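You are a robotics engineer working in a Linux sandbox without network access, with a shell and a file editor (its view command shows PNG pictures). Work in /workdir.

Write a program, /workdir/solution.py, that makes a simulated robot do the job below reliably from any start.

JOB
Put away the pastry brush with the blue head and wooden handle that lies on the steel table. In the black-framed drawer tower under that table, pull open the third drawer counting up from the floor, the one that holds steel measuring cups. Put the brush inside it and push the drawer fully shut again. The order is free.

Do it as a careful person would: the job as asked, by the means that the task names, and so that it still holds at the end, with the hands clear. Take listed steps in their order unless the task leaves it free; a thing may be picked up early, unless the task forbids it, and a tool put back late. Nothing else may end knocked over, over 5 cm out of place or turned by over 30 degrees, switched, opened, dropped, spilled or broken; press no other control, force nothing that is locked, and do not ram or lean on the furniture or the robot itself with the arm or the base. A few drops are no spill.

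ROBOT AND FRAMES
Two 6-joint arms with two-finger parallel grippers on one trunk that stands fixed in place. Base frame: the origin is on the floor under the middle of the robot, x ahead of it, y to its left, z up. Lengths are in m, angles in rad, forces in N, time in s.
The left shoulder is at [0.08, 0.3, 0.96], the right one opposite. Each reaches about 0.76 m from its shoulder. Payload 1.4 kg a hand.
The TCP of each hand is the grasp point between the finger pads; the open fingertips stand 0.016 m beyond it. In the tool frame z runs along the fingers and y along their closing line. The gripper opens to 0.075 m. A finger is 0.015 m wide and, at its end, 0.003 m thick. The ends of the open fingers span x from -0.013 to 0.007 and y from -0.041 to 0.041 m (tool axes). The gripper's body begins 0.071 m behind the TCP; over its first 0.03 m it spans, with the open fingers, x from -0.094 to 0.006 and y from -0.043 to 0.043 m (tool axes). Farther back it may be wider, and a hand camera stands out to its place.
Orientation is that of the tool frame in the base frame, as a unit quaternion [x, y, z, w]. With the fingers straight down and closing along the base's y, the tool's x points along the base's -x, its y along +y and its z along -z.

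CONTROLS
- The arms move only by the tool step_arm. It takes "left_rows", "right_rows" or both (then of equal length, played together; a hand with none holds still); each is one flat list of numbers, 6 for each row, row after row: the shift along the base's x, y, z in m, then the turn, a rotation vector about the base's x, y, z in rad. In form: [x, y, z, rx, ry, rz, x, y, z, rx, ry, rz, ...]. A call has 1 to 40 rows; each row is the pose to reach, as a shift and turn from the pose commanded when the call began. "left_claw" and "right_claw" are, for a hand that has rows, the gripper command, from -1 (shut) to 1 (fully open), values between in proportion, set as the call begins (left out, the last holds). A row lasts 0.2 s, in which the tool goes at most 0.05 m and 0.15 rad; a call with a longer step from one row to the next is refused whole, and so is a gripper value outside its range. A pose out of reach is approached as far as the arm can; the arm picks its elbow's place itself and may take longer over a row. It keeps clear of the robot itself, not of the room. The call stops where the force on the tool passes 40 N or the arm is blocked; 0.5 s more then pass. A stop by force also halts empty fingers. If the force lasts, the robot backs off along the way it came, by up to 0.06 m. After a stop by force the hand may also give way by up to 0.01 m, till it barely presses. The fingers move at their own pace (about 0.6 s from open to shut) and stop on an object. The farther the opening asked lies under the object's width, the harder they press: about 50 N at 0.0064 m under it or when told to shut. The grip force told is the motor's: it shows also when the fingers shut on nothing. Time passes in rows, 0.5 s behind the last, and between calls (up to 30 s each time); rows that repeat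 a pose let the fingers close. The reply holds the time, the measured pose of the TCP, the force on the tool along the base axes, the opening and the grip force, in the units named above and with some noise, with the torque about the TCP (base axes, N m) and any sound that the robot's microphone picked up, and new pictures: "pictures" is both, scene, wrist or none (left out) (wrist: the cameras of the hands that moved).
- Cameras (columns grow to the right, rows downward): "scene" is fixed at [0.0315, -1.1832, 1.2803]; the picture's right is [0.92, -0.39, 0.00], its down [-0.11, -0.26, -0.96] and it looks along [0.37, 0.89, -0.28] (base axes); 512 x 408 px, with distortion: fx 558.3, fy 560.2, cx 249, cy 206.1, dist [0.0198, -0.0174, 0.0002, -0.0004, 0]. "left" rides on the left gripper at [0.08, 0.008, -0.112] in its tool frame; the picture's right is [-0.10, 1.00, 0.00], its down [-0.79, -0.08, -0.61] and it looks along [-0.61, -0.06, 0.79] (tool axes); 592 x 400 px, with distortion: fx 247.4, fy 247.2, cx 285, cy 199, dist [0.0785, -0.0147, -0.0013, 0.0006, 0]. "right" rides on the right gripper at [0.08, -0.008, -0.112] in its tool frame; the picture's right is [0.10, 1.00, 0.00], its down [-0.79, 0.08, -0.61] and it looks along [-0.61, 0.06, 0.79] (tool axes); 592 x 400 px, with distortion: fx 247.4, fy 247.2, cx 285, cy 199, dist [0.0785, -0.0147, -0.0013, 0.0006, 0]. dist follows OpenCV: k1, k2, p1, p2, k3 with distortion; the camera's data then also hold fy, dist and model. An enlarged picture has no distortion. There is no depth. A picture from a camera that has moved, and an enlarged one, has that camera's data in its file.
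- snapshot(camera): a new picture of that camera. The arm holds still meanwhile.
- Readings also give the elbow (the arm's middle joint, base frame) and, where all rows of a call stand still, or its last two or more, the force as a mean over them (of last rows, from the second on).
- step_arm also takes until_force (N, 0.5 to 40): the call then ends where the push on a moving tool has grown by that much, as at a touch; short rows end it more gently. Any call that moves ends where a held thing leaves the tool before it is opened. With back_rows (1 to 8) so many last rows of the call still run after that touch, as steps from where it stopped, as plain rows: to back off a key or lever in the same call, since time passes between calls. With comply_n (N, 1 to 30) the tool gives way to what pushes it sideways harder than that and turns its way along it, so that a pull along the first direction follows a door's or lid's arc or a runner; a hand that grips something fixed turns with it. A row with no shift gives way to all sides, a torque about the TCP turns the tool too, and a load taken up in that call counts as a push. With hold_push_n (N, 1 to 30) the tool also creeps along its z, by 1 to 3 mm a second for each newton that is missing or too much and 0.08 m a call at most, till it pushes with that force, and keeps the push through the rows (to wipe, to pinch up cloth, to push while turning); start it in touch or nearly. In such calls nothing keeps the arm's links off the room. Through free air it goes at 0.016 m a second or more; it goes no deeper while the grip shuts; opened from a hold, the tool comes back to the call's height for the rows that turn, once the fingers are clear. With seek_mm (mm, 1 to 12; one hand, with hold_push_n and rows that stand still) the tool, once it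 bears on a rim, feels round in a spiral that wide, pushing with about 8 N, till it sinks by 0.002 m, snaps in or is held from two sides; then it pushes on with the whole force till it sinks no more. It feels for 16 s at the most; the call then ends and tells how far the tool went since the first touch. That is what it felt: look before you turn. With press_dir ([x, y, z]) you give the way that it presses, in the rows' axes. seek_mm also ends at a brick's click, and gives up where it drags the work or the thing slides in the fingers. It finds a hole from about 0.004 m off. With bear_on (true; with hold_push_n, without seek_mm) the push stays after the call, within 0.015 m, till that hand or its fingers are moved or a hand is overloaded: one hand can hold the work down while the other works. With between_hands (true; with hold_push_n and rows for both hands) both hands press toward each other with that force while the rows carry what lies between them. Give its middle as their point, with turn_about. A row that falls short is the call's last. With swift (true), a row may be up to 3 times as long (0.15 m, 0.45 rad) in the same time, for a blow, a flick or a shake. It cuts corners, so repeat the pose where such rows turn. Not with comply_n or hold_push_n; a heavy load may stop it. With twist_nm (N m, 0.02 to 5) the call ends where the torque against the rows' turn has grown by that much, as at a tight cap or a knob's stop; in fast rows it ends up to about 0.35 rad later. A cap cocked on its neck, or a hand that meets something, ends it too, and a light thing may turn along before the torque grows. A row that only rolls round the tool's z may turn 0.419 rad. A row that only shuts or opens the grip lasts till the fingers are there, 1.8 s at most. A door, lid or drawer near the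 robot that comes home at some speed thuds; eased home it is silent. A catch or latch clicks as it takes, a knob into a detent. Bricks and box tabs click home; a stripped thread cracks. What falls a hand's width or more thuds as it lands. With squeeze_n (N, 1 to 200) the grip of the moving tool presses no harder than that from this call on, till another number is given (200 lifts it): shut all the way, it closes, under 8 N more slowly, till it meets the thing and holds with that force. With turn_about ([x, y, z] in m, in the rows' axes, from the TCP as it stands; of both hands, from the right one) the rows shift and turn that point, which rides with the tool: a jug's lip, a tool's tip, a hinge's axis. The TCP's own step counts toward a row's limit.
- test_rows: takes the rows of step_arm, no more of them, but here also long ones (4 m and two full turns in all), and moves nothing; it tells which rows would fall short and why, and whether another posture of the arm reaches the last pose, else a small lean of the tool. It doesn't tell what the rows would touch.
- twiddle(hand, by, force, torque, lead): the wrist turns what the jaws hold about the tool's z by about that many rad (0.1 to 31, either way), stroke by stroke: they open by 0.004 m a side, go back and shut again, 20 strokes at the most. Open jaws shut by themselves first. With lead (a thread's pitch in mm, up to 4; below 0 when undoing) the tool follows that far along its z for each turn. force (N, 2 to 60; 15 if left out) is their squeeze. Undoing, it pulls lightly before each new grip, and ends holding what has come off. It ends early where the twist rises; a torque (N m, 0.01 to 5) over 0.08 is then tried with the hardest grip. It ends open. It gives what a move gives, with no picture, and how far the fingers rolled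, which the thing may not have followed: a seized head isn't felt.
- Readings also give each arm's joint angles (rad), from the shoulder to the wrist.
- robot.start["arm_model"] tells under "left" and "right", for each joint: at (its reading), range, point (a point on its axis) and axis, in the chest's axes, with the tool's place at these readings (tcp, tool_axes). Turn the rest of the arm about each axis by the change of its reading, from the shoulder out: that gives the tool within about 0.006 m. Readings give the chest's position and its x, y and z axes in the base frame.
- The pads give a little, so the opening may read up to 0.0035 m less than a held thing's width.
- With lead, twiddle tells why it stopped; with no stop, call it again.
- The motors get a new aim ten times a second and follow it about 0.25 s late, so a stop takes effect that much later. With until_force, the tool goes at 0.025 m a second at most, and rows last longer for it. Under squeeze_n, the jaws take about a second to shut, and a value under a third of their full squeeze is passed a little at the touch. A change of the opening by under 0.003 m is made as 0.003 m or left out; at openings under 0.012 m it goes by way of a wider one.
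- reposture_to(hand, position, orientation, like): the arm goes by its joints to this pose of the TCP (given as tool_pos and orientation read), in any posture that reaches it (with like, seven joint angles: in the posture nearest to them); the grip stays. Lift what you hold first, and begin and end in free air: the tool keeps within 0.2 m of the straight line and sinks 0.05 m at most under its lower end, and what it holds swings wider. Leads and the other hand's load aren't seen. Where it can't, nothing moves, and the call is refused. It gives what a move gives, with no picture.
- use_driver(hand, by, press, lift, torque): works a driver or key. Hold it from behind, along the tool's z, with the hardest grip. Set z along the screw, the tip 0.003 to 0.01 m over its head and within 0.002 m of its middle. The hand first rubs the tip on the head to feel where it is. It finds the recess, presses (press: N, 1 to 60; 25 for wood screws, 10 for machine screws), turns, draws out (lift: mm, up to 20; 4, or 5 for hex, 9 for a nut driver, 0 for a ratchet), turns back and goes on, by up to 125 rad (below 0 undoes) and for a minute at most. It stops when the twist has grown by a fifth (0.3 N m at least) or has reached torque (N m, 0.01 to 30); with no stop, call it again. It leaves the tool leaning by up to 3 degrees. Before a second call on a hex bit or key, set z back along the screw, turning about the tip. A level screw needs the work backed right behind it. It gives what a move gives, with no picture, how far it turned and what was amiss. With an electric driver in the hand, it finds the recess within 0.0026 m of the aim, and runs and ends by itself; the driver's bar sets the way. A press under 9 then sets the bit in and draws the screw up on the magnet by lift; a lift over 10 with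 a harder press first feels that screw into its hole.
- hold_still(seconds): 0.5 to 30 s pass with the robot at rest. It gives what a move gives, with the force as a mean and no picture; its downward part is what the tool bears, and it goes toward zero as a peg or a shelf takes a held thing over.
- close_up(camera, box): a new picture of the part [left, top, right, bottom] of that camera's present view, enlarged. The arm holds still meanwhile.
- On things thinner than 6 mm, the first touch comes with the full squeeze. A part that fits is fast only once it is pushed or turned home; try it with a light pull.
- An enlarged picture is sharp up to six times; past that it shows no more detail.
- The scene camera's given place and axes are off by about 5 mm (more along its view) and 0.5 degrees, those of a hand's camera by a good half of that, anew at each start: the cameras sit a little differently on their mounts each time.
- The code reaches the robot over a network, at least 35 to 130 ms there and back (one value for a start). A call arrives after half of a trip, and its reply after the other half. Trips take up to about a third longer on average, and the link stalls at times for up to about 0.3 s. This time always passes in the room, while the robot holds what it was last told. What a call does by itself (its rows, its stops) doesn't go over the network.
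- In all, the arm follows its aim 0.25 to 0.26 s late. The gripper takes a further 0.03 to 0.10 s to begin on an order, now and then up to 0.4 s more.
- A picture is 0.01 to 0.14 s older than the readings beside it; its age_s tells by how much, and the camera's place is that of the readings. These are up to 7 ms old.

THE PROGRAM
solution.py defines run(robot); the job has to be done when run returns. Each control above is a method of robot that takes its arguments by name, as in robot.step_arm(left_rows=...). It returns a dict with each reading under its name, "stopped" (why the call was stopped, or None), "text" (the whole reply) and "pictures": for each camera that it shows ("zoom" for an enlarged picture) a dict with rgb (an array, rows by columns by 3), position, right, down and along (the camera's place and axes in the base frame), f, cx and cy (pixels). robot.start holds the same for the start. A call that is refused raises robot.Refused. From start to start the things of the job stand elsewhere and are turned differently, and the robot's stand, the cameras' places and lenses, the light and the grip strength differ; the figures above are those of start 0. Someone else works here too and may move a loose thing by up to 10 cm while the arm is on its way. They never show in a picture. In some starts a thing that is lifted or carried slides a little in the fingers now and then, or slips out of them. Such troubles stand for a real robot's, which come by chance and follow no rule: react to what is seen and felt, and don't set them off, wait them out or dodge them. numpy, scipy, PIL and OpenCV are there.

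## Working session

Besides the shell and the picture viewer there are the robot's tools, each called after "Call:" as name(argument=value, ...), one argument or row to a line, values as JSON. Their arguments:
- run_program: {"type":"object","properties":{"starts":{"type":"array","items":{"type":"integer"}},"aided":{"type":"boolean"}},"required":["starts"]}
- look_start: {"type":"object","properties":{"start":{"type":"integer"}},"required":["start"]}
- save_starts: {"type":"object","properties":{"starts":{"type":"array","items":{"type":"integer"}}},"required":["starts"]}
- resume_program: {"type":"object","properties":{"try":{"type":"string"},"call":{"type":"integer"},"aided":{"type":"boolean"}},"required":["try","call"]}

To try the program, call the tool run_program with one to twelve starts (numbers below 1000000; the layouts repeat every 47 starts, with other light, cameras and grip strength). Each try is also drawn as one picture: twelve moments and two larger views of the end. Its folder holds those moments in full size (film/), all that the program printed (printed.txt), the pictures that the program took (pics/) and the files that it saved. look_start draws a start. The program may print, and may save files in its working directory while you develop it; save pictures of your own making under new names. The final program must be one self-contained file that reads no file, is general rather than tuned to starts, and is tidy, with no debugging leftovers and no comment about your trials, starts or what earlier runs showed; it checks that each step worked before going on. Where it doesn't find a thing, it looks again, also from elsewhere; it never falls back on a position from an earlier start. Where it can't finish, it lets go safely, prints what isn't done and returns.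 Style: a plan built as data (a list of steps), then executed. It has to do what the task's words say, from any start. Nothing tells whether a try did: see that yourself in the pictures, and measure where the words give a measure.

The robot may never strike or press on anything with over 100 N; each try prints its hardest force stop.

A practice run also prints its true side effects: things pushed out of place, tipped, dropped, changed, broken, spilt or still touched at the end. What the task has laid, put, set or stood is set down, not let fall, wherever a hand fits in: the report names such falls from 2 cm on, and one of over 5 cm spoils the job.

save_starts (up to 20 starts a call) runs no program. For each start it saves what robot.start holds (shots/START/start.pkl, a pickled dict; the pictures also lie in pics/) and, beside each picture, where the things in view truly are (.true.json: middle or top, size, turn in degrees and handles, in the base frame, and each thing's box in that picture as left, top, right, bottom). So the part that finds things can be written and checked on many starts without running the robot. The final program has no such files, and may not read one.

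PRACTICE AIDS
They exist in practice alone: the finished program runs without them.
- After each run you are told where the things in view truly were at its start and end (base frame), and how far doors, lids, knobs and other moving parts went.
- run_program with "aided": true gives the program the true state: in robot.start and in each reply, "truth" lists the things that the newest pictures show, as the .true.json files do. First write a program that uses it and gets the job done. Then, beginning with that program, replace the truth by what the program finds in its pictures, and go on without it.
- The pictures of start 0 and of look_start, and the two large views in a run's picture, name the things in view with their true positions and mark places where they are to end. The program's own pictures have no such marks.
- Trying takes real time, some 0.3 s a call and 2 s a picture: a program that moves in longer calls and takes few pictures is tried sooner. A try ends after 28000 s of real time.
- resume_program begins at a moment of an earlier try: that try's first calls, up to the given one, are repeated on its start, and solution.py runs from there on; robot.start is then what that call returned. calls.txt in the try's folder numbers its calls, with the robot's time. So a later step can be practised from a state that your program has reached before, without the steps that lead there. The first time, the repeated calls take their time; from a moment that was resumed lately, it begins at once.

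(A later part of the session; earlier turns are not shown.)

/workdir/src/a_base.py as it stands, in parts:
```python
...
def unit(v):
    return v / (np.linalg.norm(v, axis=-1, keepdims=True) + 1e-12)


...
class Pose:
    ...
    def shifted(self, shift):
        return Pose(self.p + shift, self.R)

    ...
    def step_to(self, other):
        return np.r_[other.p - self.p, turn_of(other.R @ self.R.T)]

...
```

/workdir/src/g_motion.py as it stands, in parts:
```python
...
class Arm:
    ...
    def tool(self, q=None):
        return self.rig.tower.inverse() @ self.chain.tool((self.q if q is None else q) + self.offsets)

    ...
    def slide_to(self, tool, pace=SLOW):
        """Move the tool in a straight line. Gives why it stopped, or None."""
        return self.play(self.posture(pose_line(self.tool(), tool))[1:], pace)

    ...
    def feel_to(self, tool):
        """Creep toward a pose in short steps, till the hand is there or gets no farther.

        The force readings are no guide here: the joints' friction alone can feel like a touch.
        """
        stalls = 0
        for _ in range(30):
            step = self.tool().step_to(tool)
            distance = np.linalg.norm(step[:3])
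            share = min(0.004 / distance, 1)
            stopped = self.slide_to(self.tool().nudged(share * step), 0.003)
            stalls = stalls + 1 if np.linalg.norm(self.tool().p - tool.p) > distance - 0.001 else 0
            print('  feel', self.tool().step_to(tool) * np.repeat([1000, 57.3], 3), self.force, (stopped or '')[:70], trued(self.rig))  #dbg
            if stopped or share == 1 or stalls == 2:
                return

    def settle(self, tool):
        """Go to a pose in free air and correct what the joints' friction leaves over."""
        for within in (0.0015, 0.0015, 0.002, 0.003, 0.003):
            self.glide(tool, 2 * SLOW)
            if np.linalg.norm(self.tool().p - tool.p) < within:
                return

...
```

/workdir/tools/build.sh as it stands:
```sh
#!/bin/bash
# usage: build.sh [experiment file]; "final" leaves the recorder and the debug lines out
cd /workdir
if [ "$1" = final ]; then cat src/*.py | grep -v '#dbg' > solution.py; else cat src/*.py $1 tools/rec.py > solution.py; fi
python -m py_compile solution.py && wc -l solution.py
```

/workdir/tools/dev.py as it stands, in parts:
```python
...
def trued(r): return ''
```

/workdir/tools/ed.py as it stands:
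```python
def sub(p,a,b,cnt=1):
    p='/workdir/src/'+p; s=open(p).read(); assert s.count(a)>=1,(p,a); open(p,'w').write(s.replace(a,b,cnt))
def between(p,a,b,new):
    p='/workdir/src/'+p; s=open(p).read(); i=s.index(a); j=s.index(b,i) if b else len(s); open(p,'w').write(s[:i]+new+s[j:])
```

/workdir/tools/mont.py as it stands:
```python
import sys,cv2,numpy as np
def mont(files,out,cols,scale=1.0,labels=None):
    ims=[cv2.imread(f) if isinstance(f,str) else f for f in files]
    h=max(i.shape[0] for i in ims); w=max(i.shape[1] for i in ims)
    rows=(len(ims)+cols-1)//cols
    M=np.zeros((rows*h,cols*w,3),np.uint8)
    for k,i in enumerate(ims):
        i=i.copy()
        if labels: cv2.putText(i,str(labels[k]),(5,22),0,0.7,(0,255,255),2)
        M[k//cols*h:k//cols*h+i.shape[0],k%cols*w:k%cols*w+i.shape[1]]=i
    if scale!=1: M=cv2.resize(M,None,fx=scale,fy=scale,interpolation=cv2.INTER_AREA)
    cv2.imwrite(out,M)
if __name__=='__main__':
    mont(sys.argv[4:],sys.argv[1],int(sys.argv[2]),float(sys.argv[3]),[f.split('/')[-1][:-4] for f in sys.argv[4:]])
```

```bash
cd /workdir/tools; cat > e1.py <<'EOF'
from ed import *
between('g_motion.py', "        stalls = 0\n", "    def settle(", '''        way, stalls = unit(tool.p - self.tool().p), 0
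        for _ in range(30):
            left = (tool.p - self.tool().p) @ way
            stopped = self.slide_to(tool.shifted(-max(left - 0.004, 0) * way), 0.003)
            stalls = stalls + 1 if (tool.p - self.tool().p) @ way > left - 0.001 else 0
            if stopped or left < 0.004 or stalls == 3:
                break
        print('  feel', _, stalls, self.tool().step_to(tool) * np.repeat([1000, 57.3], 3), self.force, (stopped or '')[:70], trued(self.rig))  #dbg

''')
EOF
python e1.py && ./build.sh; sed -n '/def feel_to/,/def settle/p' ../src/g_motion.py
```

```text
1639 solution.py
    def feel_to(self, tool):
        """Creep toward a pose in short steps, till the hand is there or gets no farther.

        The force readings are no guide here: the joints' friction alone can feel like a touch.
        """
        way, stalls = unit(tool.p - self.tool().p), 0
        for _ in range(30):
            left = (tool.p - self.tool().p) @ way
            stopped = self.slide_to(tool.shifted(-max(left - 0.004, 0) * way), 0.003)
            stalls = stalls + 1 if (tool.p - self.tool().p) @ way > left - 0.001 else 0
            if stopped or left < 0.004 or stalls == 3:
                break
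        print('  feel', _, stalls, self.tool().step_to(tool) * np.repeat([1000, 57.3], 3), self.force, (stopped or '')[:70], trued(self.rig))  #dbg

    def settle(self, tool):
```

Call:
run_program(
  starts=[127,66,75,79,48,49,53,55],
  aided=true,
)

```text
start 127: the program ran to its end; ended at 305 s after 118 calls; force stops 0; side effects: none; picture: runs/020_start127/film.png
truly, at the start (base frame, m): third tower drawer middle [0.8, 0.086, 0.541], slid to 0.0 (shut 0.0, open 0.27); pastry brush middle [0.706, -0.143, 0.906], turned -69.0 degrees; small tray middle [0.713, 0.435, 0.912], turned -93.0 degrees; mug middle [0.773, 0.376, 0.948], turned -90.0 degrees; glass jar middle [0.65, -0.38, 0.58], turned -90.0 degrees
truly, at the end (base frame, m): third tower drawer middle [0.8, 0.086, 0.541], slid to -0.0 (shut 0.0, open 0.27); small tray middle [0.713, 0.435, 0.912], turned -93.0 degrees; mug middle [0.773, 0.376, 0.948], turned -90.0 degrees; glass jar middle [0.65, -0.38, 0.58], turned -90.0 degrees
truly, parts that move: third tower drawer slides from 0 (shut) to 270 (open) mm: 0 at the start, 0 to 265.1 on the way, -0 at the end; fourth tower drawer slides from 0 (shut) to 270 (open) mm: 0 at the start, 0 to 0 on the way, 0 at the end; top tower drawer slides from 0 (shut) to 270 (open) mm: 0 at the start, 0 to 0 on the way, 0 at the end; second tower drawer slides from 0 (shut) to 270 (open) mm: 0 at the start, 0 to 0 on the way, 0 at the end
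35  0.376 ]
  touch [-1.9121 -0.7666 -4.7164 -0.4552  1.1836  0.1234] [-0.8962 -1.0034  2.1   ] elbow 0.7340576972776646
  raked [ -7.3075  -1.3126  -8.5763 -11.0881  38.9468   0.7634] [ 5.9923  2.023  -0.3   ]
brush [ 0.0511 -0.2358  0.8992] -39.32133222292015 ('true', array([ 0.0542, -0.234 ,  0.906 ]), -38, 0)
 rake? left merit 0.52 top 0 station -0.078 pull 0.090 gap 0.014 across 0.54 swerve/pitch/roll [ 30.  38. -90.]
 rake? right merit 0.95 top 0 station -0.078 pull 0.090 gap 0.022 across 1.00 swerve/pitch/roll [30. 44. 30.]
 shift merit 1.0072659714947803
 pinch right station -0.08 pitch/skew/tilt [47.  9.  0.]
  close 68 1.0 0.34901605570338123 [ 3.3918 -1.415  -2.4175 -0.2421 -0.1455 -0.1408]
  touch [ 2.4992  1.3346 -0.0754 -0.1724  0.0201  0.3557] [-8.0823 -4.631   1.2   ] elbow 0.7810399976653415
  closed 0.0164 0.017109090909090907
  shift to [-0.0434 -0.2008  0.8966] -19.999999999999996 0.042726273208625154
brush [-0.043  -0.1976  0.9017] -20.53404402624167 ('true', array([-0.033 , -0.1994,  0.906 ]), -20, 0)
 pinch right station -0.075 pitch/skew/tilt [60.  0.  0.]
  close 72 1.0 0.39770977264624113 [ 0.5852  0.2266 -0.6734 -0.0936 -0.4246 -0.0028]
  touch [ 1.0069 -1.1482  4.4888  0.0642 -0.0144 -0.0585] [1.1969 0.8046 2.    ] elbow 1.2811647319303676
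  closed 0.0164 0.017036363636363634
== lay the brush in the drawer 78
  grip 16 1.0 False [ 2.2165 -0.6764  0.2705 -0.0696 -0.3941  0.0835] 0.0164 ('true', array([-0.037 , -0.2014,  0.961 ]), -20, 1)
place 0.0131 [ 0.1387 -0.017   0.5266] [0.2477 5.611  1.2857] [-0.1429 -0.0063  1.    ]
  sight right 1 63 0.8 0.2619 [ 4.7605 -3.2647 -3.8948 -0.541   0.1674  0.5736]
  grip 16 1.0 False [ 1.3096 -0.7613  0.7423  0.0039 -0.5394  0.0566] 0.0164 ('true', array([-0.1296, -0.0204,  0.646 ]), 1, 7)
  down [-1.3688 -2.7614 -0.8323 -0.3986  0.356   0.2303] [-4.6714 -4.1325  3.6   ] 0.0164
    ('true', array([-0.1097, -0.0113,  0.535 ]), 0, 6)
== see that the brush lies inside 92
  sight left 1 48 0.8 0.2585 [ 2.0929  4.0498 -4.6066  0.2679 -0.3424  0.1643]
  inside 0.518 [ 0.172  -0.0154  0.4993] 0.4296515931889081 ('true', array([-0.1103, -0.0106,  0.524 ]), 0, 0)
== push the drawer shut 96
stroke left [0.    0.115 0.59 ] 0 0.0 [20. 70.] 0.035
  feel 14 3 [38.4486 -4.8355  5.2407 -0.4884 -0.4711 -0.3679] [-6.923   3.0484  4.2   ]  [-0.0]
  sight left 1 144 0.82 0.0017 [ 0.5894 -4.1682  0.3004 -0.3483  0.4014 -0.2701]
== take the hands away 118
The brush is in the third drawer, and the drawer is shut.

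start 66: the program ran to its end; ended at 241 s after 89 calls; force stops 0; side effects: none; picture: runs/020_start66/film.png
truly, at the start (base frame, m): third tower drawer middle [0.85, 0.086, 0.541], slid to 0.0 (shut 0.0, open 0.27); pastry brush middle [0.626, 0.018, 0.906], turned 173.0 degrees; glass jar middle [0.7, -0.38, 0.58], turned -90.0 degrees
truly, at the end (base frame, m): third tower drawer middle [0.85, 0.086, 0.541], slid to -0.0 (shut 0.0, open 0.27); pastry brush middle [0.808, 0.063, 0.524], turned 177.0 degrees; glass jar middle [0.7, -0.38, 0.58], turned -90.0 degrees
truly, parts that move: third tower drawer slides from 0 (shut) to 270 (open) mm: 0 at the start, 0 to 266 on the way, -0 at the end; top tower drawer slides from 0 (shut) to 270 (open) mm: 0 at the start, 0 to 0 on the way, 0 at the end; fourth tower drawer slides from 0 (shut) to 270 (open) mm: 0 at the start, 0 to 0 on the way, 0 at the end; second tower drawer slides from 0 (shut) to 270 (open) mm: 0 at the start, 0 to 0 on the way, 0 at the end
  0.7101  0.4721 -0.3682]
  sight right 1 192 0.8 0.0 [ 4.774   0.5245 -6.0438 -1.422   2.1059 -0.635 ]
  sight right 1 142 0.83 0.0 [ 2.7517 -0.4544  0.496  -1.0914  0.4761 -0.0006]
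== pull the third drawer open 12
stroke left [-0.024  0.04   0.59 ] 0 -9.0 [25. 65.] 0.036
  sight left 1 119 0.79 0.0001 [-2.3035 -8.3221  4.2377  0.0896 -0.1463  0.1248]
  feel 6 0 [ 0.0482 -0.3153 -0.381   0.1503  0.0526  0.0536] [-3.4045  0.8829  5.5   ]  [0.0]
 gripped 0.0099 [-4.3358  1.2908 -1.3937  4.9096 10.2877  2.934 ] [-6.408   1.5677  6.1   ]
 pulled 0.27005205561330137 0.0099 [ 1.8     0.0091 -6.2   ]
== find room beside the measuring cups 28
  sight left 1 53 0.9 0.2575 [ 9.0798  1.7619 -2.0946  0.0963 -0.1302  0.0201]
cups [ 0.123  -0.077   0.038   0.1048  0.0555  0.038 ]
{'left': [9, 12, 12, 12, 10, 11, 11, 9, 8, 6, 6, 6, 6, 7, 6, 7], 'right': [10, 11, 12, 9, 10, 11, 10, 7, 5, 7, 7, 6, 7, 8, 6, 7]}
== pick up the brush 31
brush [-0.0352 -0.0516  0.8932] 172.30392313034375 ('true', array([-0.0356, -0.0652,  0.906 ]), 173, 0)
 pinch left station 0.055 pitch/skew/tilt [45.  0.  0.]
  close 65 0.9 0.35640462785994564 [ 0.3893  0.4013  0.8916 -0.01    0.4589 -0.0819]
  touch [ 0.653  -0.7262  0.5944 -0.0068 -0.3438 -0.0798] [-3.4077  1.8861  2.5   ] elbow 1.2619355756694686
  closed 0.035 0.036
== lay the brush in the drawer 47
  grip 48 0.81 False [ 1.2062 -1.8273  1.4659 -0.2902  0.3165 -0.831 ] 0.035 ('true', array([-0.0396, -0.0652,  0.958 ]), 175, 1)
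place 0.008 [ 0.1303 -0.02    0.5306] [177.7787  -7.5668   3.7124] [-0.0786  0.0088  1.    ]
  sight left 1 72 0.83 0.2575 [ 7.228  -0.0087 -0.0253 -0.0909 -0.4427  0.554 ]
  grip 58 0.98 False [ 0.7826 -1.3765  1.2737  0.2373  0.3118 -0.0462] 0.035 ('true', array([-0.1251, -0.0173,  0.655 ]), 178, 9)
  down [-2.2751  1.1022  0.5006  0.0615  0.2473 -0.0452] [-2.3016  0.3909  2.8   ] 0.035
    ('true', array([-0.117 , -0.0203,  0.537 ]), 178, 8)
== see that the brush lies inside 62
  sight left 1 52 0.9 0.2567 [ 8.06    2.6716 -1.473   0.0995  0.1207  0.212 ]
  inside 0.518 [ 0.1362 -0.0228  0.5129] 177.06619942049613 ('true', array([-0.1176, -0.0203,  0.524 ]), 177, 0)
== push the drawer shut 65
stroke left [0.    0.115 0.59 ] 0 0.0 [20. 60.] 0.035
  feel 16 3 [31.3139 -1.6819  4.5089 -0.1854 -0.2861 -0.1404] [-10.0007   0.277    4.6   ]  [-0.0]
  sight left 1 145 0.81 0.0007 [ -5.3448 -10.5114   1.8949   0.1828   0.0902   0.3287]
== take the hands away 89
The brush is in the third drawer, and the drawer is shut.

start 75: the program ran to its end; ended at 236 s after 85 calls; force stops 0; side effects: none; picture: runs/020_start75/film.png
truly, at the start (base frame, m): third tower drawer middle [0.8, 0.086, 0.541], slid to 0.0 (shut 0.0, open 0.27); pastry brush middle [0.617, 0.004, 0.906], turned 4.0 degrees; small tray middle [0.773, 0.435, 0.912], turned -93.0 degrees; glass jar middle [0.65, -0.38, 0.58], turned -90.0 degrees; mug middle [0.833, 0.376, 0.948], turned -90.0 degrees
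truly, at the end (base frame, m): third tower drawer middle [0.8, 0.086, 0.541], slid to -0.0 (shut 0.0, open 0.27); small tray middle [0.773, 0.435, 0.912], turned -93.0 degrees; glass jar middle [0.65, -0.38, 0.58], turned -90.0 degrees; mug middle [0.833, 0.376, 0.948], turned -90.0 degrees
truly, parts that move: third tower drawer slides from 0 (shut) to 270 (open) mm: 0 at the start, 0 to 266 on the way, -0 at the end; fourth tower drawer slides from 0 (shut) to 270 (open) mm: 0 at the start, 0 to 0 on the way, 0 at the end; top tower drawer slides from 0 (shut) to 270 (open) mm: 0 at the start, 0 to 0 on the way, 0 at the end; second tower drawer slides from 0 (shut) to 270 (open) mm: 0 at the start, 0 to 0 on the way, 0 at the end
33]
  sight right 1 171 0.91 0.0 [-19.5516  -1.7201   1.8817  -0.2197  -0.0332   0.1045]
  sight right 1 171 0.91 0.0001 [-20.5073   1.3761   1.9897  -0.0732  -0.4163   0.9054]
== pull the third drawer open 12
stroke left [-0.024 -0.025  0.59 ] 0 0.0 [30. 70.] 0.033
  sight left 1 116 0.87 0.0001 [ 3.492  11.5464 -0.8878 -0.2018 -0.3633 -0.7951]
  feel 6 1 [ 3.3093 -0.0209 -0.0796 -0.7471 -0.2415 -0.2905] [-7.5817  2.3595  6.2   ]  [-0.0]
 gripped 0.0098 [-1.2827  0.5766  1.0899 -7.3689 -1.0555 -3.5604] [-6.1826  2.2485  5.8   ]
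 pulled 0.27023555857836 0.0098 [ 3.4187  2.3733 -1.6   ]
== find room beside the measuring cups 28
  sight left 1 58 0.87 0.2605 [ 2.685   0.7261 -3.5706  0.5758 -0.2518 -0.0211]
cups [ 0.102  0.053  0.038  0.122 -0.078  0.038]
{'left': [11, 11, 11, 13, 10, 11, 11, 9, 5, 5, 6, 6, 6, 6, 10, 10], 'right': [10, 12, 12, 12, 11, 11, 11, 9, 5, 5, 5, 6, 5, 6, 10, 10]}
== pick up the brush 31
brush [ 0.004  -0.0822  0.894 ] 4.588676628329313 ('true', array([ 0.0036, -0.0848,  0.906 ]), 3, 0)
 pinch right station -0.075 pitch/skew/tilt [50.  0.  0.]
  close 72 1.0 0.23676205506625017 [ 1.3189  0.4282  1.1674  0.0662 -0.0172 -0.0873]
  touch [ 1.4104  0.6752 -0.8666  0.0853 -0.1249  0.0997] [-0.386   1.5037  5.1   ] elbow 1.0428218939248348
  closed 0.0161 0.017036363636363634
== lay the brush in the drawer 47
  grip 17 1.0 False [-0.1152 -0.724   0.1557  0.0152 -0.6961  0.0437] 0.0161 ('true', array([-0.0095, -0.0937,  0.955 ]), 2, 2)
place 0.0129 [ 0.1506 -0.0148  0.5284] [ 0.5402  6.7464 -0.4105] [-0.1637  0.0017  1.    ]
  sight right 1 78 0.9 0.2605 [-15.2165  -3.5199  -3.4127   0.2042  -0.5592   0.5175]
  grip 15 1.0 False [-0.7064 -0.8653  0.121   0.0653 -0.6076  0.0538] 0.0161 ('true', array([-0.1399, -0.0226,  0.651 ]), -1, 8)
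  down [-2.6535 -2.0252 -2.1284 -0.3088  0.4476  0.1145] [-3.4379 -3.1592  4.    ] 0.0161
    ('true', array([-0.1019, -0.0191,  0.537 ]), -1, 8)
== see that the brush lies inside 60
  sight left 1 75 0.88 0.2663 [-0.6091 -0.5543 -3.743   0.4757 -0.3913  0.378 ]
  inside 0.518 [ 0.1558 -0.0155  0.5199] -0.3765365341259038 ('true', array([-0.1039, -0.0192,  0.524 ]), -1, 0)
== push the drawer shut 64
stroke left [0.    0.115 0.59 ] 0 4.5 [20. 65.] 0.032
  feel 13 3 [42.666  -4.5184  5.2051 -0.5432 -0.4155 -0.4368] [-7.2018 -0.1205  3.3   ]  [-0.0]
  sight left 1 148 0.83 0.0016 [ 1.9789  0.2128 -0.6057  0.2016  0.1605  0.2666]
== take the hands away 85
The brush is in the third drawer, and the drawer is shut.

start 79: the program ran to its end; ended at 101 s after 41 calls; force stops 0; side effects: none; picture: runs/020_start79/film.png
truly, at the start (base frame, m): third tower drawer middle [0.85, 0.086, 0.541], slid to 0.0 (shut 0.0, open 0.27); pastry brush middle [0.597, -0.053, 0.906], turned 120.0 degrees; small tray middle [0.68, 0.354, 0.912], turned -93.0 degrees; mug middle [0.74, 0.295, 0.948], turned -90.0 degrees; glass jar middle [0.7, -0.38, 0.58], turned -90.0 degrees
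truly, at the end (base frame, m): third tower drawer middle [0.85, 0.086, 0.541], slid to 0.0 (shut 0.0, open 0.27); pastry brush middle [0.597, -0.053, 0.906], turned 120.0 degrees; small tray middle [0.68, 0.354, 0.912], turned -93.0 degrees; mug middle [0.74, 0.295, 0.948], turned -90.0 degrees; glass jar middle [0.7, -0.38, 0.58], turned -90.0 degrees
truly, parts that move: third tower drawer slides from 0 (shut) to 270 (open) mm: 0 at the start, 0 to 0 on the way, 0 at the end; top tower drawer slides from 0 (shut) to 270 (open) mm: 0 at the start, 0 to 0 on the way, 0 at the end; fourth tower drawer slides from 0 (shut) to 270 (open) mm: 0 at the start, 0 to 0 on the way, 0 at the end; second tower drawer slides from 0 (shut) to 270 (open) mm: 0 at the start, 0 to 0 on the way, 0 at the end
-0.8893   1.4164  -2.8727]
  sight left 2 44 0.24 0.0 [-14.1715 -13.4035 -15.308   -1.0486  -3.0047   1.1836]
  sight right 1 197 0.84 0.0 [-4.785   1.9353  4.0894  0.169  -0.4687 -0.081 ]
  sight right 1 163 0.94 -0.0 [-3.0786  1.7634 -0.2347 -0.0524 -0.3171 -0.4308]
== pull the third drawer open 16
stroke left [-0.024  0.04   0.59 ] 0 0.0 [30. 55.] 0.034
  sight left 2 36 0.23 0.0 [-19.9005   0.3044  -8.1994   2.0629  -2.948    1.289 ]
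Could not pull the third drawer open: the drawer's bar is not to be made out from close by.
== pull the third drawer open 20
stroke left [-0.024  0.04   0.59 ] 0 0.0 [30. 55.] 0.034
  sight left 2 36 0.22 -0.0 [-19.9103   1.3656  -8.2038   2.0616  -2.9796   1.2412]
Could not pull the third drawer open: the drawer's bar is not to be made out from close by.
== pull the third drawer open 23
stroke left [-0.024  0.04   0.59 ] 0 0.0 [30. 55.] 0.034
  sight left 2 36 0.22 0.0 [-11.1011  -6.3114   3.558    3.8704  -1.683    1.1085]
Could not pull the third drawer open: the drawer's bar is not to be made out from close by.
== pull the third drawer open 26
stroke left [-0.024  0.04   0.59 ] 0 0.0 [30. 55.] 0.034
  sight left 2 36 0.22 -0.0 [-13.0725  -6.9779   3.8533   3.7582  -1.6818   0.9677]
Could not pull the third drawer open: the drawer's bar is not to be made out from close by.
== pull the third drawer open 29
stroke left [-0.024  0.04   0.59 ] 0 0.0 [30. 55.] 0.034
  sight left 2 37 0.23 -0.0 [-17.6587  -0.567   -8.0818   2.4841  -2.701    1.7247]
Could not pull the third drawer open: the drawer's bar is not to be made out from close by.
== pull the third drawer open 32
stroke left [-0.024  0.04   0.59 ] 0 0.0 [30. 55.] 0.034
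  sight left 2 34 0.21 -0.0 [-19.9403  -0.7184  -6.9093   2.4309  -2.8514   1.4933]
Could not pull the third drawer open: the drawer's bar is not to be made out from close by.
== pull the third drawer open 35
stroke left [-0.024  0.04   0.59 ] 0 0.0 [30. 55.] 0.034
  sight left 2 37 0.23 0.0 [-19.5173   3.1878  -7.9401   2.2054  -2.9677   1.531 ]
Could not pull the third drawer open: the drawer's bar is not to be made out from close by.
== pull the third drawer open 38
stroke left [-0.024  0.04   0.59 ] 0 0.0 [30. 55.] 0.034
  sight left 2 35 0.22 -0.0 [-18.8796  -3.5429  -4.3442   2.7113  -2.6977   1.666 ]
Could not pull the third drawer open: the drawer's bar is not to be made out from close by.
== put the brush back on the table 41
== take the hands away 41
Not done: the brush is not in the drawer.

start 48: the program ran to its end; ended at 248 s after 91 calls; force stops 0; side effects: none; picture: runs/020_start48/film.png
truly, at the start (base frame, m): third tower drawer middle [0.85, 0.036, 0.541], slid to 0.0 (shut 0.0, open 0.27); pastry brush middle [0.649, -0.201, 0.906], turned -23.0 degrees; small tray middle [0.68, 0.301, 0.912], turned -93.0 degrees; mug middle [0.74, 0.242, 0.948], turned -90.0 degrees
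truly, at the end (base frame, m): third tower drawer middle [0.85, 0.036, 0.541], slid to -0.0 (shut 0.0, open 0.27); small tray middle [0.68, 0.301, 0.912], turned -93.0 degrees; mug middle [0.74, 0.242, 0.948], turned -90.0 degrees
truly, parts that move: third tower drawer slides from 0 (shut) to 270 (open) mm: 0 at the start, 0 to 268.2 on the way, -0 at the end; top tower drawer slides from 0 (shut) to 270 (open) mm: 0 at the start, 0 to 0 on the way, 0 at the end; fourth tower drawer slides from 0 (shut) to 270 (open) mm: 0 at the start, 0 to 0 on the way, 0 at the end; second tower drawer slides from 0 (shut) to 270 (open) mm: 0 at the start, 0 to 0 on the way, 0 at the end
928 -0.7652]
  sight right 1 205 0.94 0.0 [ 1.0677 -4.4528 -2.9581 -1.9374  1.0177  0.3139]
  sight right 1 158 0.9 0.0 [ 3.5459 -5.9751  4.5836 -0.7269 -0.2222  0.5047]
== pull the third drawer open 12
stroke left [-0.024  0.04   0.59 ] 0 -9.0 [30. 60.] 0.033
  sight left 2 124 0.83 0.0001 [-1.9953  5.0711 -0.5947 -0.3418 -0.1107  0.0774]
  feel 6 0 [ 2.2449 -0.1743 -1.2897 -0.7866  0.517  -1.0551] [-10.7819   3.4569   8.7   ]  [-0.0]
 gripped 0.0097 [ -0.9515   1.4824   1.7333  -2.1525   6.6805 -13.2336] [-7.4936  1.2395  7.1   ]
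 pulled 0.2726035837978981 0.0097 [ 2.1994 -0.1116 -6.4   ]
== find room beside the measuring cups 28
  sight left 1 51 1.0 0.2598 [ 7.8951 -5.4231 -3.1573  0.2516 -0.6824  0.3407]
cups [ 0.123  -0.075   0.038   0.1043  0.0548  0.038 ]
{'left': [11, 12, 11, 10, 11, 10, 11, 9, 6, 8, 7, 5, 7, 8, 10, 8], 'right': [9, 12, 12, 12, 10, 10, 10, 9, 6, 7, 6, 6, 6, 8, 7, 9]}
== pick up the brush 31
brush [-0.0031 -0.2309  0.8922] -21.88820352614588 ('true', array([-0.0223, -0.2366,  0.906 ]), -23, 0)
 pinch right station -0.075 pitch/skew/tilt [55.  0.  0.]
  close 72 1.0 0.35943822546940146 [ 3.0401 -0.7498 -0.627   0.049  -0.2703  0.0086]
  touch [-0.0144 -0.726  -0.9341 -0.069   0.2537 -0.0501] [0.202 0.399 3.8  ] elbow 1.2097762925508821
  closed 0.0164 0.017036363636363634
== lay the brush in the drawer 48
  grip 20 0.83 False [-2.0958  2.2282  1.6253  0.1878 -0.1468 -0.612 ] 0.0164 ('true', array([-0.0293, -0.2385,  0.965 ]), -22, 1)
place 0.0126 [ 0.1442 -0.0024  0.5296] [12.0401  7.5443  0.0544] [-0.1937 -0.0416  1.    ]
  sight right 2 76 0.78 0.2598 [11.6738 -0.1745 -0.4374  0.0538 -0.1119 -0.6103]
  grip 22 0.96 False [-4.0921  1.8689  2.2917  0.0968  0.0625 -0.5868] 0.0164 ('true', array([-0.1338, -0.0087,  0.655 ]), 13, 9)
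  down [-0.6972 -0.6098 -0.8743 -0.1479  0.0702 -0.0437] [-4.0092 -1.8806  3.5   ] 0.0164
    ('true', array([-0.1177,  0.0012,  0.539 ]), 13, 9)
== see that the brush lies inside 62
  sight left 1 75 0.88 0.2666 [ 1.1074 -5.6204 -2.1725  0.3942 -1.1742  0.2841]
  inside 0.518 [ 0.1449 -0.0003  0.5193] 12.900479015582796 ('true', array([-0.1194,  0.0004,  0.524 ]), 13, 0)
== push the drawer shut 66
stroke left [0.    0.115 0.59 ] 1 0.0 [20. 70.] 0.035
  feel 17 3 [36.6897 -0.4458  6.9903 -0.2889 -0.6387  0.0721] [-4.997   0.7209 -0.6   ]  [-0.0]
  sight left 1 72 0.94 0.0014 [-2.9107 -2.6666  0.1566  0.8636 -0.4455  1.1005]
== take the hands away 91
The brush is in the third drawer, and the drawer is shut.

start 49: the program ran to its end; ended at 216 s after 80 calls; force stops 0; side effects: none; picture: runs/020_start49/film.png
truly, at the start (base frame, m): third tower drawer middle [0.8, -0.014, 0.541], slid to 0.0 (shut 0.0, open 0.27); pastry brush middle [0.699, -0.191, 0.906], turned 15.0 degrees; small tray middle [0.73, 0.335, 0.912], turned -93.0 degrees; mug middle [0.79, 0.276, 0.948], turned -90.0 degrees; glass jar middle [0.65, -0.48, 0.58], turned -90.0 degrees
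truly, at the end (base frame, m): third tower drawer middle [0.8, -0.014, 0.541], slid to -0.0 (shut 0.0, open 0.27); small tray middle [0.73, 0.335, 0.912], turned -93.0 degrees; mug middle [0.79, 0.276, 0.948], turned -90.0 degrees; glass jar middle [0.65, -0.48, 0.58], turned -90.0 degrees
truly, parts that move: third tower drawer slides from 0 (shut) to 270 (open) mm: 0 at the start, 0 to 264.6 on the way, -0 at the end; fourth tower drawer slides from 0 (shut) to 270 (open) mm: 0 at the start, 0 to 0 on the way, 0 at the end; top tower drawer slides from 0 (shut) to 270 (open) mm: 0 at the start, 0 to 0 on the way, 0 at the end; second tower drawer slides from 0 (shut) to 270 (open) mm: 0 at the start, 0 to 0 on the way, 0 at the end
0.2402]
  sight right 1 213 0.92 0.0 [-15.2938   3.1579  -0.1551  -0.2861  -1.4309  -0.1285]
  sight right 1 171 0.91 0.0 [-7.6106 -1.879  -2.2627  0.1884 -0.3816  0.5148]
== pull the third drawer open 12
stroke right [-0.024 -0.04   0.59 ] 1 0.0 [30. 70.] 0.033
  sight right 1 132 0.86 0.0 [-7.3434 -0.0818 -0.0673  0.8113 -0.4871  0.852 ]
  feel 6 0 [-1.0389 -0.1718 -1.2981 -0.0278 -0.0262 -0.1069] [-4.1333 -2.7506  4.4   ]  [0.0]
 gripped 0.0098 [-4.4218 -0.12   -0.5874 -0.6647  4.6235  1.2999] [-4.3369 -3.0482  4.9   ]
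 pulled 0.26858326702632185 0.0098 [ 2.5986 -0.1312 -4.    ]
== find room beside the measuring cups 27
  sight right 1 52 0.91 0.2648 [-1.0645 -0.1707 -6.573   0.1    -0.874  -0.3993]
cups [ 0.1075  0.054   0.038   0.1264 -0.0772  0.038 ]
{'left': [10, 13, 13, 13, 10, 12, 12, 10, 8, 9, 8, 9, 7, 8, 11, 11], 'right': [10, 13, 12, 13, 10, 12, 12, 10, 8, 8, 8, 9, 8, 9, 11, 12]}
== pick up the brush 30
brush [ 0.0745 -0.1846  0.901 ] 14.193451945891054 ('true', array([ 0.077 , -0.1871,  0.906 ]), 14, 0)
 pinch right station -0.075 pitch/skew/tilt [50.  0.  0.]
  close 72 1.0 0.36317396091011445 [ 0.3197  3.3898 -1.2282 -0.0259 -0.0189  0.1962]
  touch [-0.4592 -0.8162  2.7215 -0.0914  0.1657 -0.0325] [0.3059 0.4964 1.6   ] elbow 1.2068699297353764
  closed 0.0165 0.017036363636363634
== lay the brush in the drawer 45
  grip 17 1.0 False [-0.6771 -3.1144 -0.914  -0.0254 -0.5448  0.2603] 0.0165 ('true', array([ 0.069, -0.186,  0.954]), 12, 2)
place 0.0128 [ 0.1477 -0.0178  0.5295] [ 0.242   7.4565 -0.743 ] [-0.1275  0.0011  1.    ]
  sight right 1 71 0.81 0.2648 [ 1.9075  0.987  -4.4201 -0.0948 -0.3403  0.5827]
  grip 22 1.0 False [-6.3453 -2.8651  1.0115  0.0386 -0.2362  1.1157] 0.0165 ('true', array([-0.1313, -0.0241,  0.649 ]), -2, 9)
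  down [-2.9029 -1.0673 -1.098   0.1375  0.4394 -0.0715] [-2.1269 -2.8804  3.8   ] 0.0165
    ('true', array([-0.1093, -0.0234,  0.538 ]), -2, 8)
== see that the brush lies inside 57
  sight right 1 56 0.89 0.2667 [-1.7747 -0.4573 -4.768  -0.4197 -0.6748  0.5986]
  inside 0.518 [ 0.1728 -0.0153  0.5041] 0.033826827504825185 ('true', array([-0.1109, -0.0229,  0.524 ]), -1, 0)
== push the drawer shut 60
stroke left [0.    0.115 0.59 ] 0 -9.0 [20. 70.] 0.034
  feel 11 3 [43.7409 -4.2138  5.6804 -0.5128 -0.0237 -0.3886] [-7.3895  1.6478  2.8   ]  [-0.0]
  sight left 1 149 0.83 0.0013 [11.0325 -4.7911  3.8089 -0.0204 -0.3555  0.3265]
== take the hands away 80
The brush is in the third drawer, and the drawer is shut.

start 53: the program ran to its end; ended at 204 s after 77 calls; force stops 0; side effects: none; picture: runs/020_start53/film.png
truly, at the start (base frame, m): third tower drawer middle [0.8, 0.036, 0.541], slid to 0.0 (shut 0.0, open 0.27); pastry brush middle [0.575, -0.174, 0.906], turned -101.0 degrees; small tray middle [0.63, 0.331, 0.912], turned -93.0 degrees; mug middle [0.69, 0.272, 0.948], turned -90.0 degrees; glass jar middle [0.65, -0.43, 0.58], turned -90.0 degrees
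truly, at the end (base frame, m): third tower drawer middle [0.534, 0.036, 0.541], slid to 0.2667 (shut 0.0, open 0.27); pastry brush middle [0.667, -0.174, 0.906], turned -179.0 degrees; inside of the third tower drawer top [0.537, 0.036, 0.518], turned -90.0 degrees; small tray middle [0.63, 0.331, 0.912], turned -93.0 degrees; mug middle [0.69, 0.272, 0.948], turned -90.0 degrees; top tower drawer middle [0.8, 0.036, 0.755], slid to 0.0 (shut 0.0, open 0.27); measuring cup middle [0.504, 0.096, 0.544], turned 8.0 degrees
truly, parts that move: third tower drawer slides from 0 (shut) to 270 (open) mm: 0 at the start, 0 to 266.7 on the way, 266.7 at the end; top tower drawer slides from 0 (shut) to 270 (open) mm: 0 at the start, 0 to 0 on the way, 0 at the end; fourth tower drawer slides from 0 (shut) to 270 (open) mm: 0 at the start, 0 to 0 on the way, 0 at the end; second tower drawer slides from 0 (shut) to 270 (open) mm: 0 at the start, 0 to 0 on the way, 0 at the end
-0.2114,  0.906 ]), -102, 0)
 pinch right station 0.055 pitch/skew/tilt [55.  0.  0.]
  close 9 0.13 0.0 [ -4.5963 -24.2025  -1.8651   0.0234  -0.2312   3.5239]
brush [ 0.0553 -0.1737  0.8894] -98.13477931244088 ('true', array([ 0.0532, -0.1832,  0.906 ]), -99, 0)
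 rake? left merit 0.58 top 0 station -0.078 pull 0.090 gap 0.009 across 1.00 swerve/pitch/roll [ 20.  35. -90.]
 rake? right merit 0.93 top 0 station 0.078 pull 0.090 gap 0.024 across 1.00 swerve/pitch/roll [-20.  44. -45.]
 shift merit 0.5203767386113555
  close 71 0.99 0.3409744191066614 [ 1.7177 -2.1108  0.7995 -0.454   0.0154 -0.6101]
  touch [ 5.722  -9.1029 -3.5396 -1.1701  1.2614  8.8549] [7.7313 3.2259 1.4   ] elbow 0.7376255154013176
  raked [  6.6304  -9.9685  -6.4031 -15.2914  19.6001 156.9537] [ 5.2132  1.35   -0.2   ]
brush [ 0.0635 -0.2136  0.8975] 179.74794632004082 ('true', array([ 0.0599, -0.2123,  0.906 ]), -180, 0)
 pinch right station 0.078 pitch/skew/tilt [60.  0.  0.]
Could not pick up the brush: the right arm fell short of its goal.
== see that the brush lies inside 69
Could not see that the brush lies inside: the right arm fell short of its goal.
== find room beside the measuring cups 70
Could not find room beside the measuring cups: the right arm fell short of its goal.
== pull the third drawer open 71
stroke left [-0.024  0.     0.59 ] 0 4.5 [25. 70.] 0.027
Could not pull the third drawer open: the right arm fell short of its goal.
== pull the third drawer open 72
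stroke left [-0.024  0.     0.59 ] 0 4.5 [25. 70.] 0.027
Could not pull the third drawer open: the right arm fell short of its goal.
== pull the third drawer open 73
stroke left [-0.024  0.     0.59 ] 0 4.5 [25. 70.] 0.027
Could not pull the third drawer open: the right arm fell short of its goal.
== pull the third drawer open 74
stroke left [-0.024  0.     0.59 ] 0 4.5 [25. 70.] 0.027
Could not pull the third drawer open: the right arm fell short of its goal.
== pull the third drawer open 75
stroke left [-0.024  0.     0.59 ] 0 4.5 [25. 70.] 0.027
Could not pull the third drawer open: the right arm fell short of its goal.
== put the brush back on the table 76
== push the drawer shut 76
stroke left [0.    0.115 0.59 ] 0 0.0 [20. 75.] 0.035
Could not push the drawer shut: the right arm fell short of its goal.
== take the hands away 77
Could not take the hands away: the right arm fell short of its goal.
Not done: the brush is not in the drawer.
Not done: the drawer is not shut.
Not done: the hands are not clear.

start 55: the program ran to its end; ended at 102 s after 41 calls; force stops 0; side effects: none; picture: runs/020_start55/film.png
truly, at the start (base frame, m): third tower drawer middle [0.85, 0.036, 0.541], slid to 0.0 (shut 0.0, open 0.27); pastry brush middle [0.677, -0.162, 0.906], turned -169.0 degrees; small tray middle [0.68, 0.315, 0.912], turned -93.0 degrees; mug middle [0.74, 0.256, 0.948], turned -90.0 degrees
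truly, at the end (base frame, m): third tower drawer middle [0.85, 0.036, 0.541], slid to 0.0 (shut 0.0, open 0.27); pastry brush middle [0.677, -0.162, 0.906], turned -169.0 degrees; small tray middle [0.68, 0.315, 0.912], turned -93.0 degrees; mug middle [0.74, 0.256, 0.948], turned -90.0 degrees
truly, parts that move: third tower drawer slides from 0 (shut) to 270 (open) mm: 0 at the start, 0 to 0 on the way, 0 at the end; top tower drawer slides from 0 (shut) to 270 (open) mm: 0 at the start, 0 to 0 on the way, 0 at the end; fourth tower drawer slides from 0 (shut) to 270 (open) mm: 0 at the start, 0 to 0 on the way, 0 at the end; second tower drawer slides from 0 (shut) to 270 (open) mm: 0 at the start, 0 to 0 on the way, 0 at the end
4.4699  5.559  -0.082 ]
  sight left 2 49 0.28 -0.0 [ 0.3307 12.6743 15.6688  1.8425  2.0739 -1.3016]
  sight right 1 204 0.89 0.0 [ -9.0809 -18.9608   3.613    0.0369   0.2208   0.4809]
  sight right 1 168 0.96 0.0 [-2.9958 -3.9365  2.6796 -0.1991  0.2527 -0.0974]
== pull the third drawer open 16
stroke left [-0.024  0.05   0.59 ] 0 -9.0 [30. 60.] 0.034
  sight left 2 37 0.23 0.0 [-23.7282 -24.8788  -7.4505   4.142   -2.1004   0.7694]
Could not pull the third drawer open: the drawer's bar is not to be made out from close by.
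== pull the third drawer open 20
stroke left [-0.024  0.05   0.59 ] 0 -9.0 [30. 60.] 0.034
  sight left 2 36 0.22 0.0 [-18.3316   1.9051 -10.6417   1.2465  -1.6983  -2.0969]
Could not pull the third drawer open: the drawer's bar is not to be made out from close by.
== pull the third drawer open 23
stroke left [-0.024  0.05   0.59 ] 0 -9.0 [30. 60.] 0.034
  sight left 2 37 0.24 0.0 [-21.2634 -22.2314  -7.8245   3.8978  -1.8811   0.3023]
Could not pull the third drawer open: the drawer's bar is not to be made out from close by.
== pull the third drawer open 26
stroke left [-0.024  0.05   0.59 ] 0 -9.0 [30. 60.] 0.034
  sight left 2 34 0.21 0.0 [-18.7671   2.4268 -10.0294   1.4716  -1.6801  -1.5817]
Could not pull the third drawer open: the drawer's bar is not to be made out from close by.
== pull the third drawer open 29
stroke left [-0.024  0.05   0.59 ] 0 -9.0 [30. 60.] 0.034
  sight left 2 30 0.19 0.0 [-18.1466   1.482   -9.7524   1.2629  -1.5015  -1.39  ]
Could not pull the third drawer open: the drawer's bar is not to be made out from close by.
== pull the third drawer open 32
stroke left [-0.024  0.05   0.59 ] 0 -9.0 [30. 60.] 0.034
  sight left 2 36 0.23 0.0 [-20.9446 -22.4548  -9.77     3.521   -1.8708   0.1104]
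Could not pull the third drawer open: the drawer's bar is not to be made out from close by.
== pull the third drawer open 35
stroke left [-0.024  0.05   0.59 ] 0 -9.0 [30. 60.] 0.034
  sight left 2 35 0.21 0.0 [-19.9987  -2.7968 -10.5164   2.2001  -1.7773  -1.0269]
Could not pull the third drawer open: the drawer's bar is not to be made out from close by.
== pull the third drawer open 38
stroke left [-0.024  0.05   0.59 ] 0 -9.0 [30. 60.] 0.034
  sight left 2 28 0.17 0.0 [-18.0413   7.1401 -10.2565   1.2389  -1.4926  -1.5409]
Could not pull the third drawer open: the drawer's bar is not to be made out from close by.
== put the brush back on the table 41
== take the hands away 41
Not done: the brush is not in the drawer.
```

```bash
cd /workdir; for s in 79 55; do head -12 runs/020_start$s/printed.txt | cut -c1-160; done; cat tools/notes.py; cat tools/dev.py; cat tools/calls.py
```

```text
== find the drawer tower 1
  sight left 2 44 0.23 0.0 [-13.825  -25.2062 -12.5134  -1.9763  -1.1516   3.1409]
  sight left 2 49 0.26 0.0 [-11.3364   0.7901  -6.2533  -3.9408  -2.1617  -1.1013]
  sight left 2 19 0.1 0.0 [-10.2851   5.0755   8.3043  -0.8893   1.4164  -2.8727]
  sight left 2 44 0.24 0.0 [-14.1715 -13.4035 -15.308   -1.0486  -3.0047   1.1836]
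  sight right 1 197 0.84 0.0 [-4.785   1.9353  4.0894  0.169  -0.4687 -0.081 ]
  sight right 1 163 0.94 -0.0 [-3.0786  1.7634 -0.2347 -0.0524 -0.3171 -0.4308]
== pull the third drawer open 16
stroke left [-0.024  0.04   0.59 ] 0 0.0 [30. 55.] 0.034
  sight left 2 36 0.23 0.0 [-19.9005   0.3044  -8.1994   2.0629  -2.948    1.289 ]
Could not pull the third drawer open: the drawer's bar is not to be made out from close by.
== pull the third drawer open 20
== find the drawer tower 1
  sight left 3 207 0.97 0.0001 [ 19.2651  25.1975 -13.8076   6.569    6.3999  -0.3371]
  sight left 2 27 0.16 0.0 [15.0098  2.6464 12.5116  2.8075  1.1914  0.3828]
  sight left 2 58 0.39 -0.0 [28.2726 17.4612 13.9772  4.4699  5.559  -0.082 ]
  sight left 2 49 0.28 -0.0 [ 0.3307 12.6743 15.6688  1.8425  2.0739 -1.3016]
  sight right 1 204 0.89 0.0 [ -9.0809 -18.9608   3.613    0.0369   0.2208   0.4809]
  sight right 1 168 0.96 0.0 [-2.9958 -3.9365  2.6796 -0.1991  0.2527 -0.0974]
== pull the third drawer open 16
stroke left [-0.024  0.05   0.59 ] 0 -9.0 [30. 60.] 0.034
  sight left 2 37 0.23 0.0 [-23.7282 -24.8788  -7.4505   4.142   -2.1004   0.7694]
Could not pull the third drawer open: the drawer's bar is not to be made out from close by.
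== pull the third drawer open 20
from dev import *
# usage: notes.py cols scale tags run[:from[:to]] ...
ims=[];lab=[];tags=sys.argv[3].split(',')
for arg in sys.argv[4:]:
    r,*k=arg.split(':'); L=load(r); lo=int(k[0]) if k else 0; hi=int(k[1]) if len(k)>1 else 10**6
    for n in notes(r):
        if (n['tag'] in tags or tags==['all']) and lo<=n['i']<=hi:
            v=mkview(L[n['i']][2],n['hand']); t=Pose(*n['tool']); im=v.rgb[...,::-1].copy(); extra=''
            if n.get('pose') is not None:
                B=Pose(*n['pose']); rel=B.inverse()@t; im=draw(v,brush_outline((rel@v.mount).p)[0],rel,im); extra=' z%.3f'%B.p[2]
            if n['tag']=='tower':
                t=Pose(*n['fit']); eye=(t@v.mount).p; rows=front_edges(eye); sl=n['fslide']
                if sl>0.05: rows=np.vstack([rows[(rows[:,0]!=THIRD)&~hidden_by(drawer_block(sl)[0],rows[:,2:5],eye)],drawer_edges(eye,sl)])
                P=rows[:,2:5]+sl*np.outer((rows[:,0]==THIRD)*rows[:,1],-EX); im=draw(v,P[~behind_table(P,eye)],t,im)
            if 'count' in n: extra+=' %d %.2f'%(n['count'],n['share'])
            ims.append(im); lab.append(f"{r[9:]}:{n['i']} {n['hand'][0]} {n['tag']}"+extra)
mont(ims,'/workdir/view/a.png',int(sys.argv[1]),float(sys.argv[2]),lab)
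import sys,glob,pickle,json,time
sys.path.insert(0,'/workdir/tools')
for f in sorted(glob.glob('/workdir/src/*.py')): exec(compile(open(f).read(),f,'exec'),globals())
def note(*a,**k): pass
def truthb(r): return ''
np.set_printoptions(precision=3,suppress=True,linewidth=170)
from aik import truth
from mont import mont
def shot(s): return pickle.load(open(f'/workdir/shots/{s}/start.pkl','rb'))
def load(run): return pickle.load(open(f'/workdir/runs/{run}/log.pkl','rb'))
def rd(o,h): return Pose(o[h+'_tool_pos'],Rotation.from_quat(o[h+'_orientation']).as_matrix())
def mkview(o,h,**k): return View(o['pictures'][h],rd(o,h),o[h+'_gripper_width'],**k)
def true_tower(s):
    d=truth(s%47)['third tower drawer']; n=-unit(np.array(d['axis'])); H=np.array(d['handles'][0])+0.024*n
    return flat_pose(H[0],H[1],0,np.arctan2(n[1],n[0]))
def draw(view,pts,tool,im=None,col=(0,0,255)):
    if im is None: im=view.rgb[...,::-1].copy()
    for u in view.project(pts,tool):
        if np.abs(u).max()<2000: cv2.circle(im,(int(u[0]*16),int(u[1]*16)),14,col,-1,cv2.LINE_AA,4)
    return im
class Fake:
    def __init__(s,start): s.start=start
def notes(run): return pickle.load(open(f'/workdir/runs/{run}/notes.pkl','rb'))
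def calibrated(run,upto=None):
    """replays the tower sightings of a run"""
    L=load(run); rig=Rig(Fake(L[0][2]))
    for a in rig.arms:
        f=search_tower(a.view)
        if f: rig.sighted(a,f[0])
    for n in notes(run):
        if n['tag']=='tower':
            a=at(rig,L,n['i'],n['hand']); f=fit_tower(a.view,a.tool(),0,[0.015]*3+[0.04]*3+[1e-4],(14,10,8,6,4,3,2))
            if f[3]>0.6: rig.sighted(a,f[0])
    return rig,L
def at(rig,L,i,hand):
    a=[a for a in rig.arms if a.hand==hand][0]; a.read(L[i][2]); a.view=View(L[i][2]['pictures'][hand],a.reading,a.opening); return a
def true_brush(s):
    b=truth(s%47)['pastry brush']; return true_tower(s).inverse()@flat_pose(*b['centre'][:2],0.9,np.radians(b['yaw']))
def trued(r): return ''
from dev import *
r,lo,hi=sys.argv[1],int(sys.argv[2]),int(sys.argv[3]); L=load(r)
for i in range(lo,min(hi+1,len(L))):
    n,k,o=L[i]; h='left' if 'left_rows' in k else 'right'; rows=np.array(k.get(h+'_rows',[0]*6)).reshape(-1,6)
    print(i,h[0],'t%.1f'%o['t'],len(rows),'last',np.round(rows[-1]*1000).astype(int),{a:b for a,b in k.items() if 'rows' not in a},'pos',np.array(o[h+'_tool_pos']),'q',np.array(o[h+'_joint angles'])[MOVING_JOINTS],'F',o[h+'_ft_force'],'w',o[h+'_gripper_width'],o[h+'_grip_force'],(o['stopped'] or '')[:60], o.get('sound',''))
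```

```bash
cd /workdir/tools; python notes.py 3 0.9 tower 020_start79:0:19 020_start55:0:9; python calls.py 020_start53 52 72 | cut -c1-260
```

```text
52 r t144.5 7 last [  0   0  19   7 -32   0] {} pos [ 0.659 -0.213  0.948] q [ 0.272  0.937  0.773  0.7    1.983 -0.267] F [7.5, 3.5, 1.2] w 0.0016 0.0  
53 r t146.5 7 last [0 0 0 0 0 0] {} pos [ 0.658 -0.212  0.946] q [ 0.274  0.937  0.784  0.691  1.983 -0.265] F [-1.4, -0.9, -3.0] w 0.0016 0.1  
54 r t148.5 7 last [0 0 0 0 0 0] {} pos [ 0.659 -0.213  0.948] q [ 0.274  0.932  0.785  0.688  1.988 -0.269] F [6.6, 3.5, 1.4] w 0.0016 0.1  
55 r t150.5 7 last [0 0 0 0 0 0] {} pos [ 0.659 -0.214  0.949] q [ 0.271  0.927  0.792  0.686  1.981 -0.269] F [5.7, 2.5, 0.8] w 0.0016 0.1  
56 r t151.2 1 last [0 0 0 0 0 0] {'pictures': 'wrist'} pos [ 0.659 -0.214  0.949] q [ 0.271  0.927  0.792  0.686  1.981 -0.269] F [6.4, 2.2, 1.0] w 0.0016 0.0  
57 r t153.7 9 last [  6  -2 -32 -15  32 -11] {} pos [ 0.665 -0.214  0.931] q [ 0.271  0.984  0.752  0.679  1.995 -0.265] F [0.8, 0.3, 1.6] w 0.0016 0.0  
58 r t155.9 8 last [  1   0  20   7 -32   0] {} pos [ 0.665 -0.214  0.933] q [ 0.271  0.984  0.75   0.681  1.997 -0.264] F [0.4, 0.5, -1.1] w 0.0016 0.1  
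59 r t157.9 7 last [0 0 0 0 0 0] {} pos [ 0.666 -0.214  0.93 ] q [ 0.271  1.004  0.719  0.7    1.995 -0.265] F [7.1, 3.6, 0.4] w 0.0016 0.1  
60 r t159.9 7 last [0 0 0 0 0 0] {} pos [ 0.666 -0.214  0.934] q [ 0.269  0.979  0.757  0.675  1.995 -0.265] F [-6.5, -0.5, -2.7] w 0.0016 0.1  
61 r t161.8 7 last [0 0 0 0 0 0] {} pos [ 0.666 -0.215  0.934] q [ 0.269  0.993  0.726  0.7    1.993 -0.267] F [2.8, 2.2, -0.2] w 0.0016 0.0  
62 r t165.0 13 last [  7   1 -22  -1   3   0] {} pos [ 0.674 -0.213  0.92 ] q [ 0.269  1.023  0.737  0.639  1.998 -0.267] F [7.7, 3.3, 1.4] w 0.0016 0.0  
63 r t169.4 19 last [-89  23   3   2  -9 -10] {} pos [ 0.586 -0.193  0.921] q [ 0.361  0.635  1.408  0.389  2.063 -0.19 ] F [5.2, 1.4, -0.2] w 0.0013 0.1  
64 r t172.0 10 last [  -5    6   35   23  -14 -145] {} pos [ 0.579 -0.186  0.959] q [ 0.391  0.646  1.225  0.623  2.154 -0.017] F [-3.6, -2.6, -1.3] w 0.0016 0.0  
65 r t174.2 8 last [-2 -1 60  0  0  0] {} pos [ 0.578 -0.184  1.015] q [ 0.398  0.672  0.962  0.874  2.168 -0.007] F [0.0, 0.8, -2.1] w 0.0016 0.0  
66 r t175.0 1 last [0 0 0 0 0 0] {'pictures': 'wrist'} pos [ 0.578 -0.184  1.015] q [ 0.398  0.672  0.962  0.873  2.169 -0.007] F [0.2, 1.6, -1.0] w 0.0016 0.0  
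67 r t177.2 3 last [0 0 0 0 0 0] {'right_claw': 0.6000000000000001} pos [ 0.578 -0.184  1.015] q [ 0.398  0.67   0.962  0.873  2.168 -0.012] F [3.5, 1.9, 1.3] w 0.0602 0.1  
68 r t179.8 10 last [ -18   14  -20  491  230 -276] {} pos [ 0.56  -0.171  1.005] q [0.284 0.958 0.321 1.438 1.78  0.431] F [-4.1, -0.2, -0.6] w 0.0602 0.1  
69 r t181.1 13 last [-169 -119 -109   18  498   67] {} pos [ 0.559 -0.171  1.005] q [0.284 0.965 0.302 1.45  1.78  0.436] F [-0.6, 0.3, -0.8] w 0.0602 0.1  
70 r t183.0 18 last [0 0 0 0 0 0] {} pos [ 0.56  -0.171  1.005] q [0.284 0.977 0.278 1.461 1.78  0.435] F [-1.6, -0.7, 0.3] w 0.0602 0.1  
71 r t186.3 18 last [0 0 0 0 0 0] {} pos [ 0.56  -0.171  1.005] q [0.284 0.983 0.271 1.463 1.782 0.438] F [-3.0, -0.2, 0.7] w 0.0602 0.1  
72 r t190.2 18 last [0 0 0 0 0 0] {} pos [ 0.561 -0.17   1.006] q [0.286 0.988 0.257 1.466 1.782 0.438] F [-2.4, -0.3, 1.0] w 0.0602 0.1  
```

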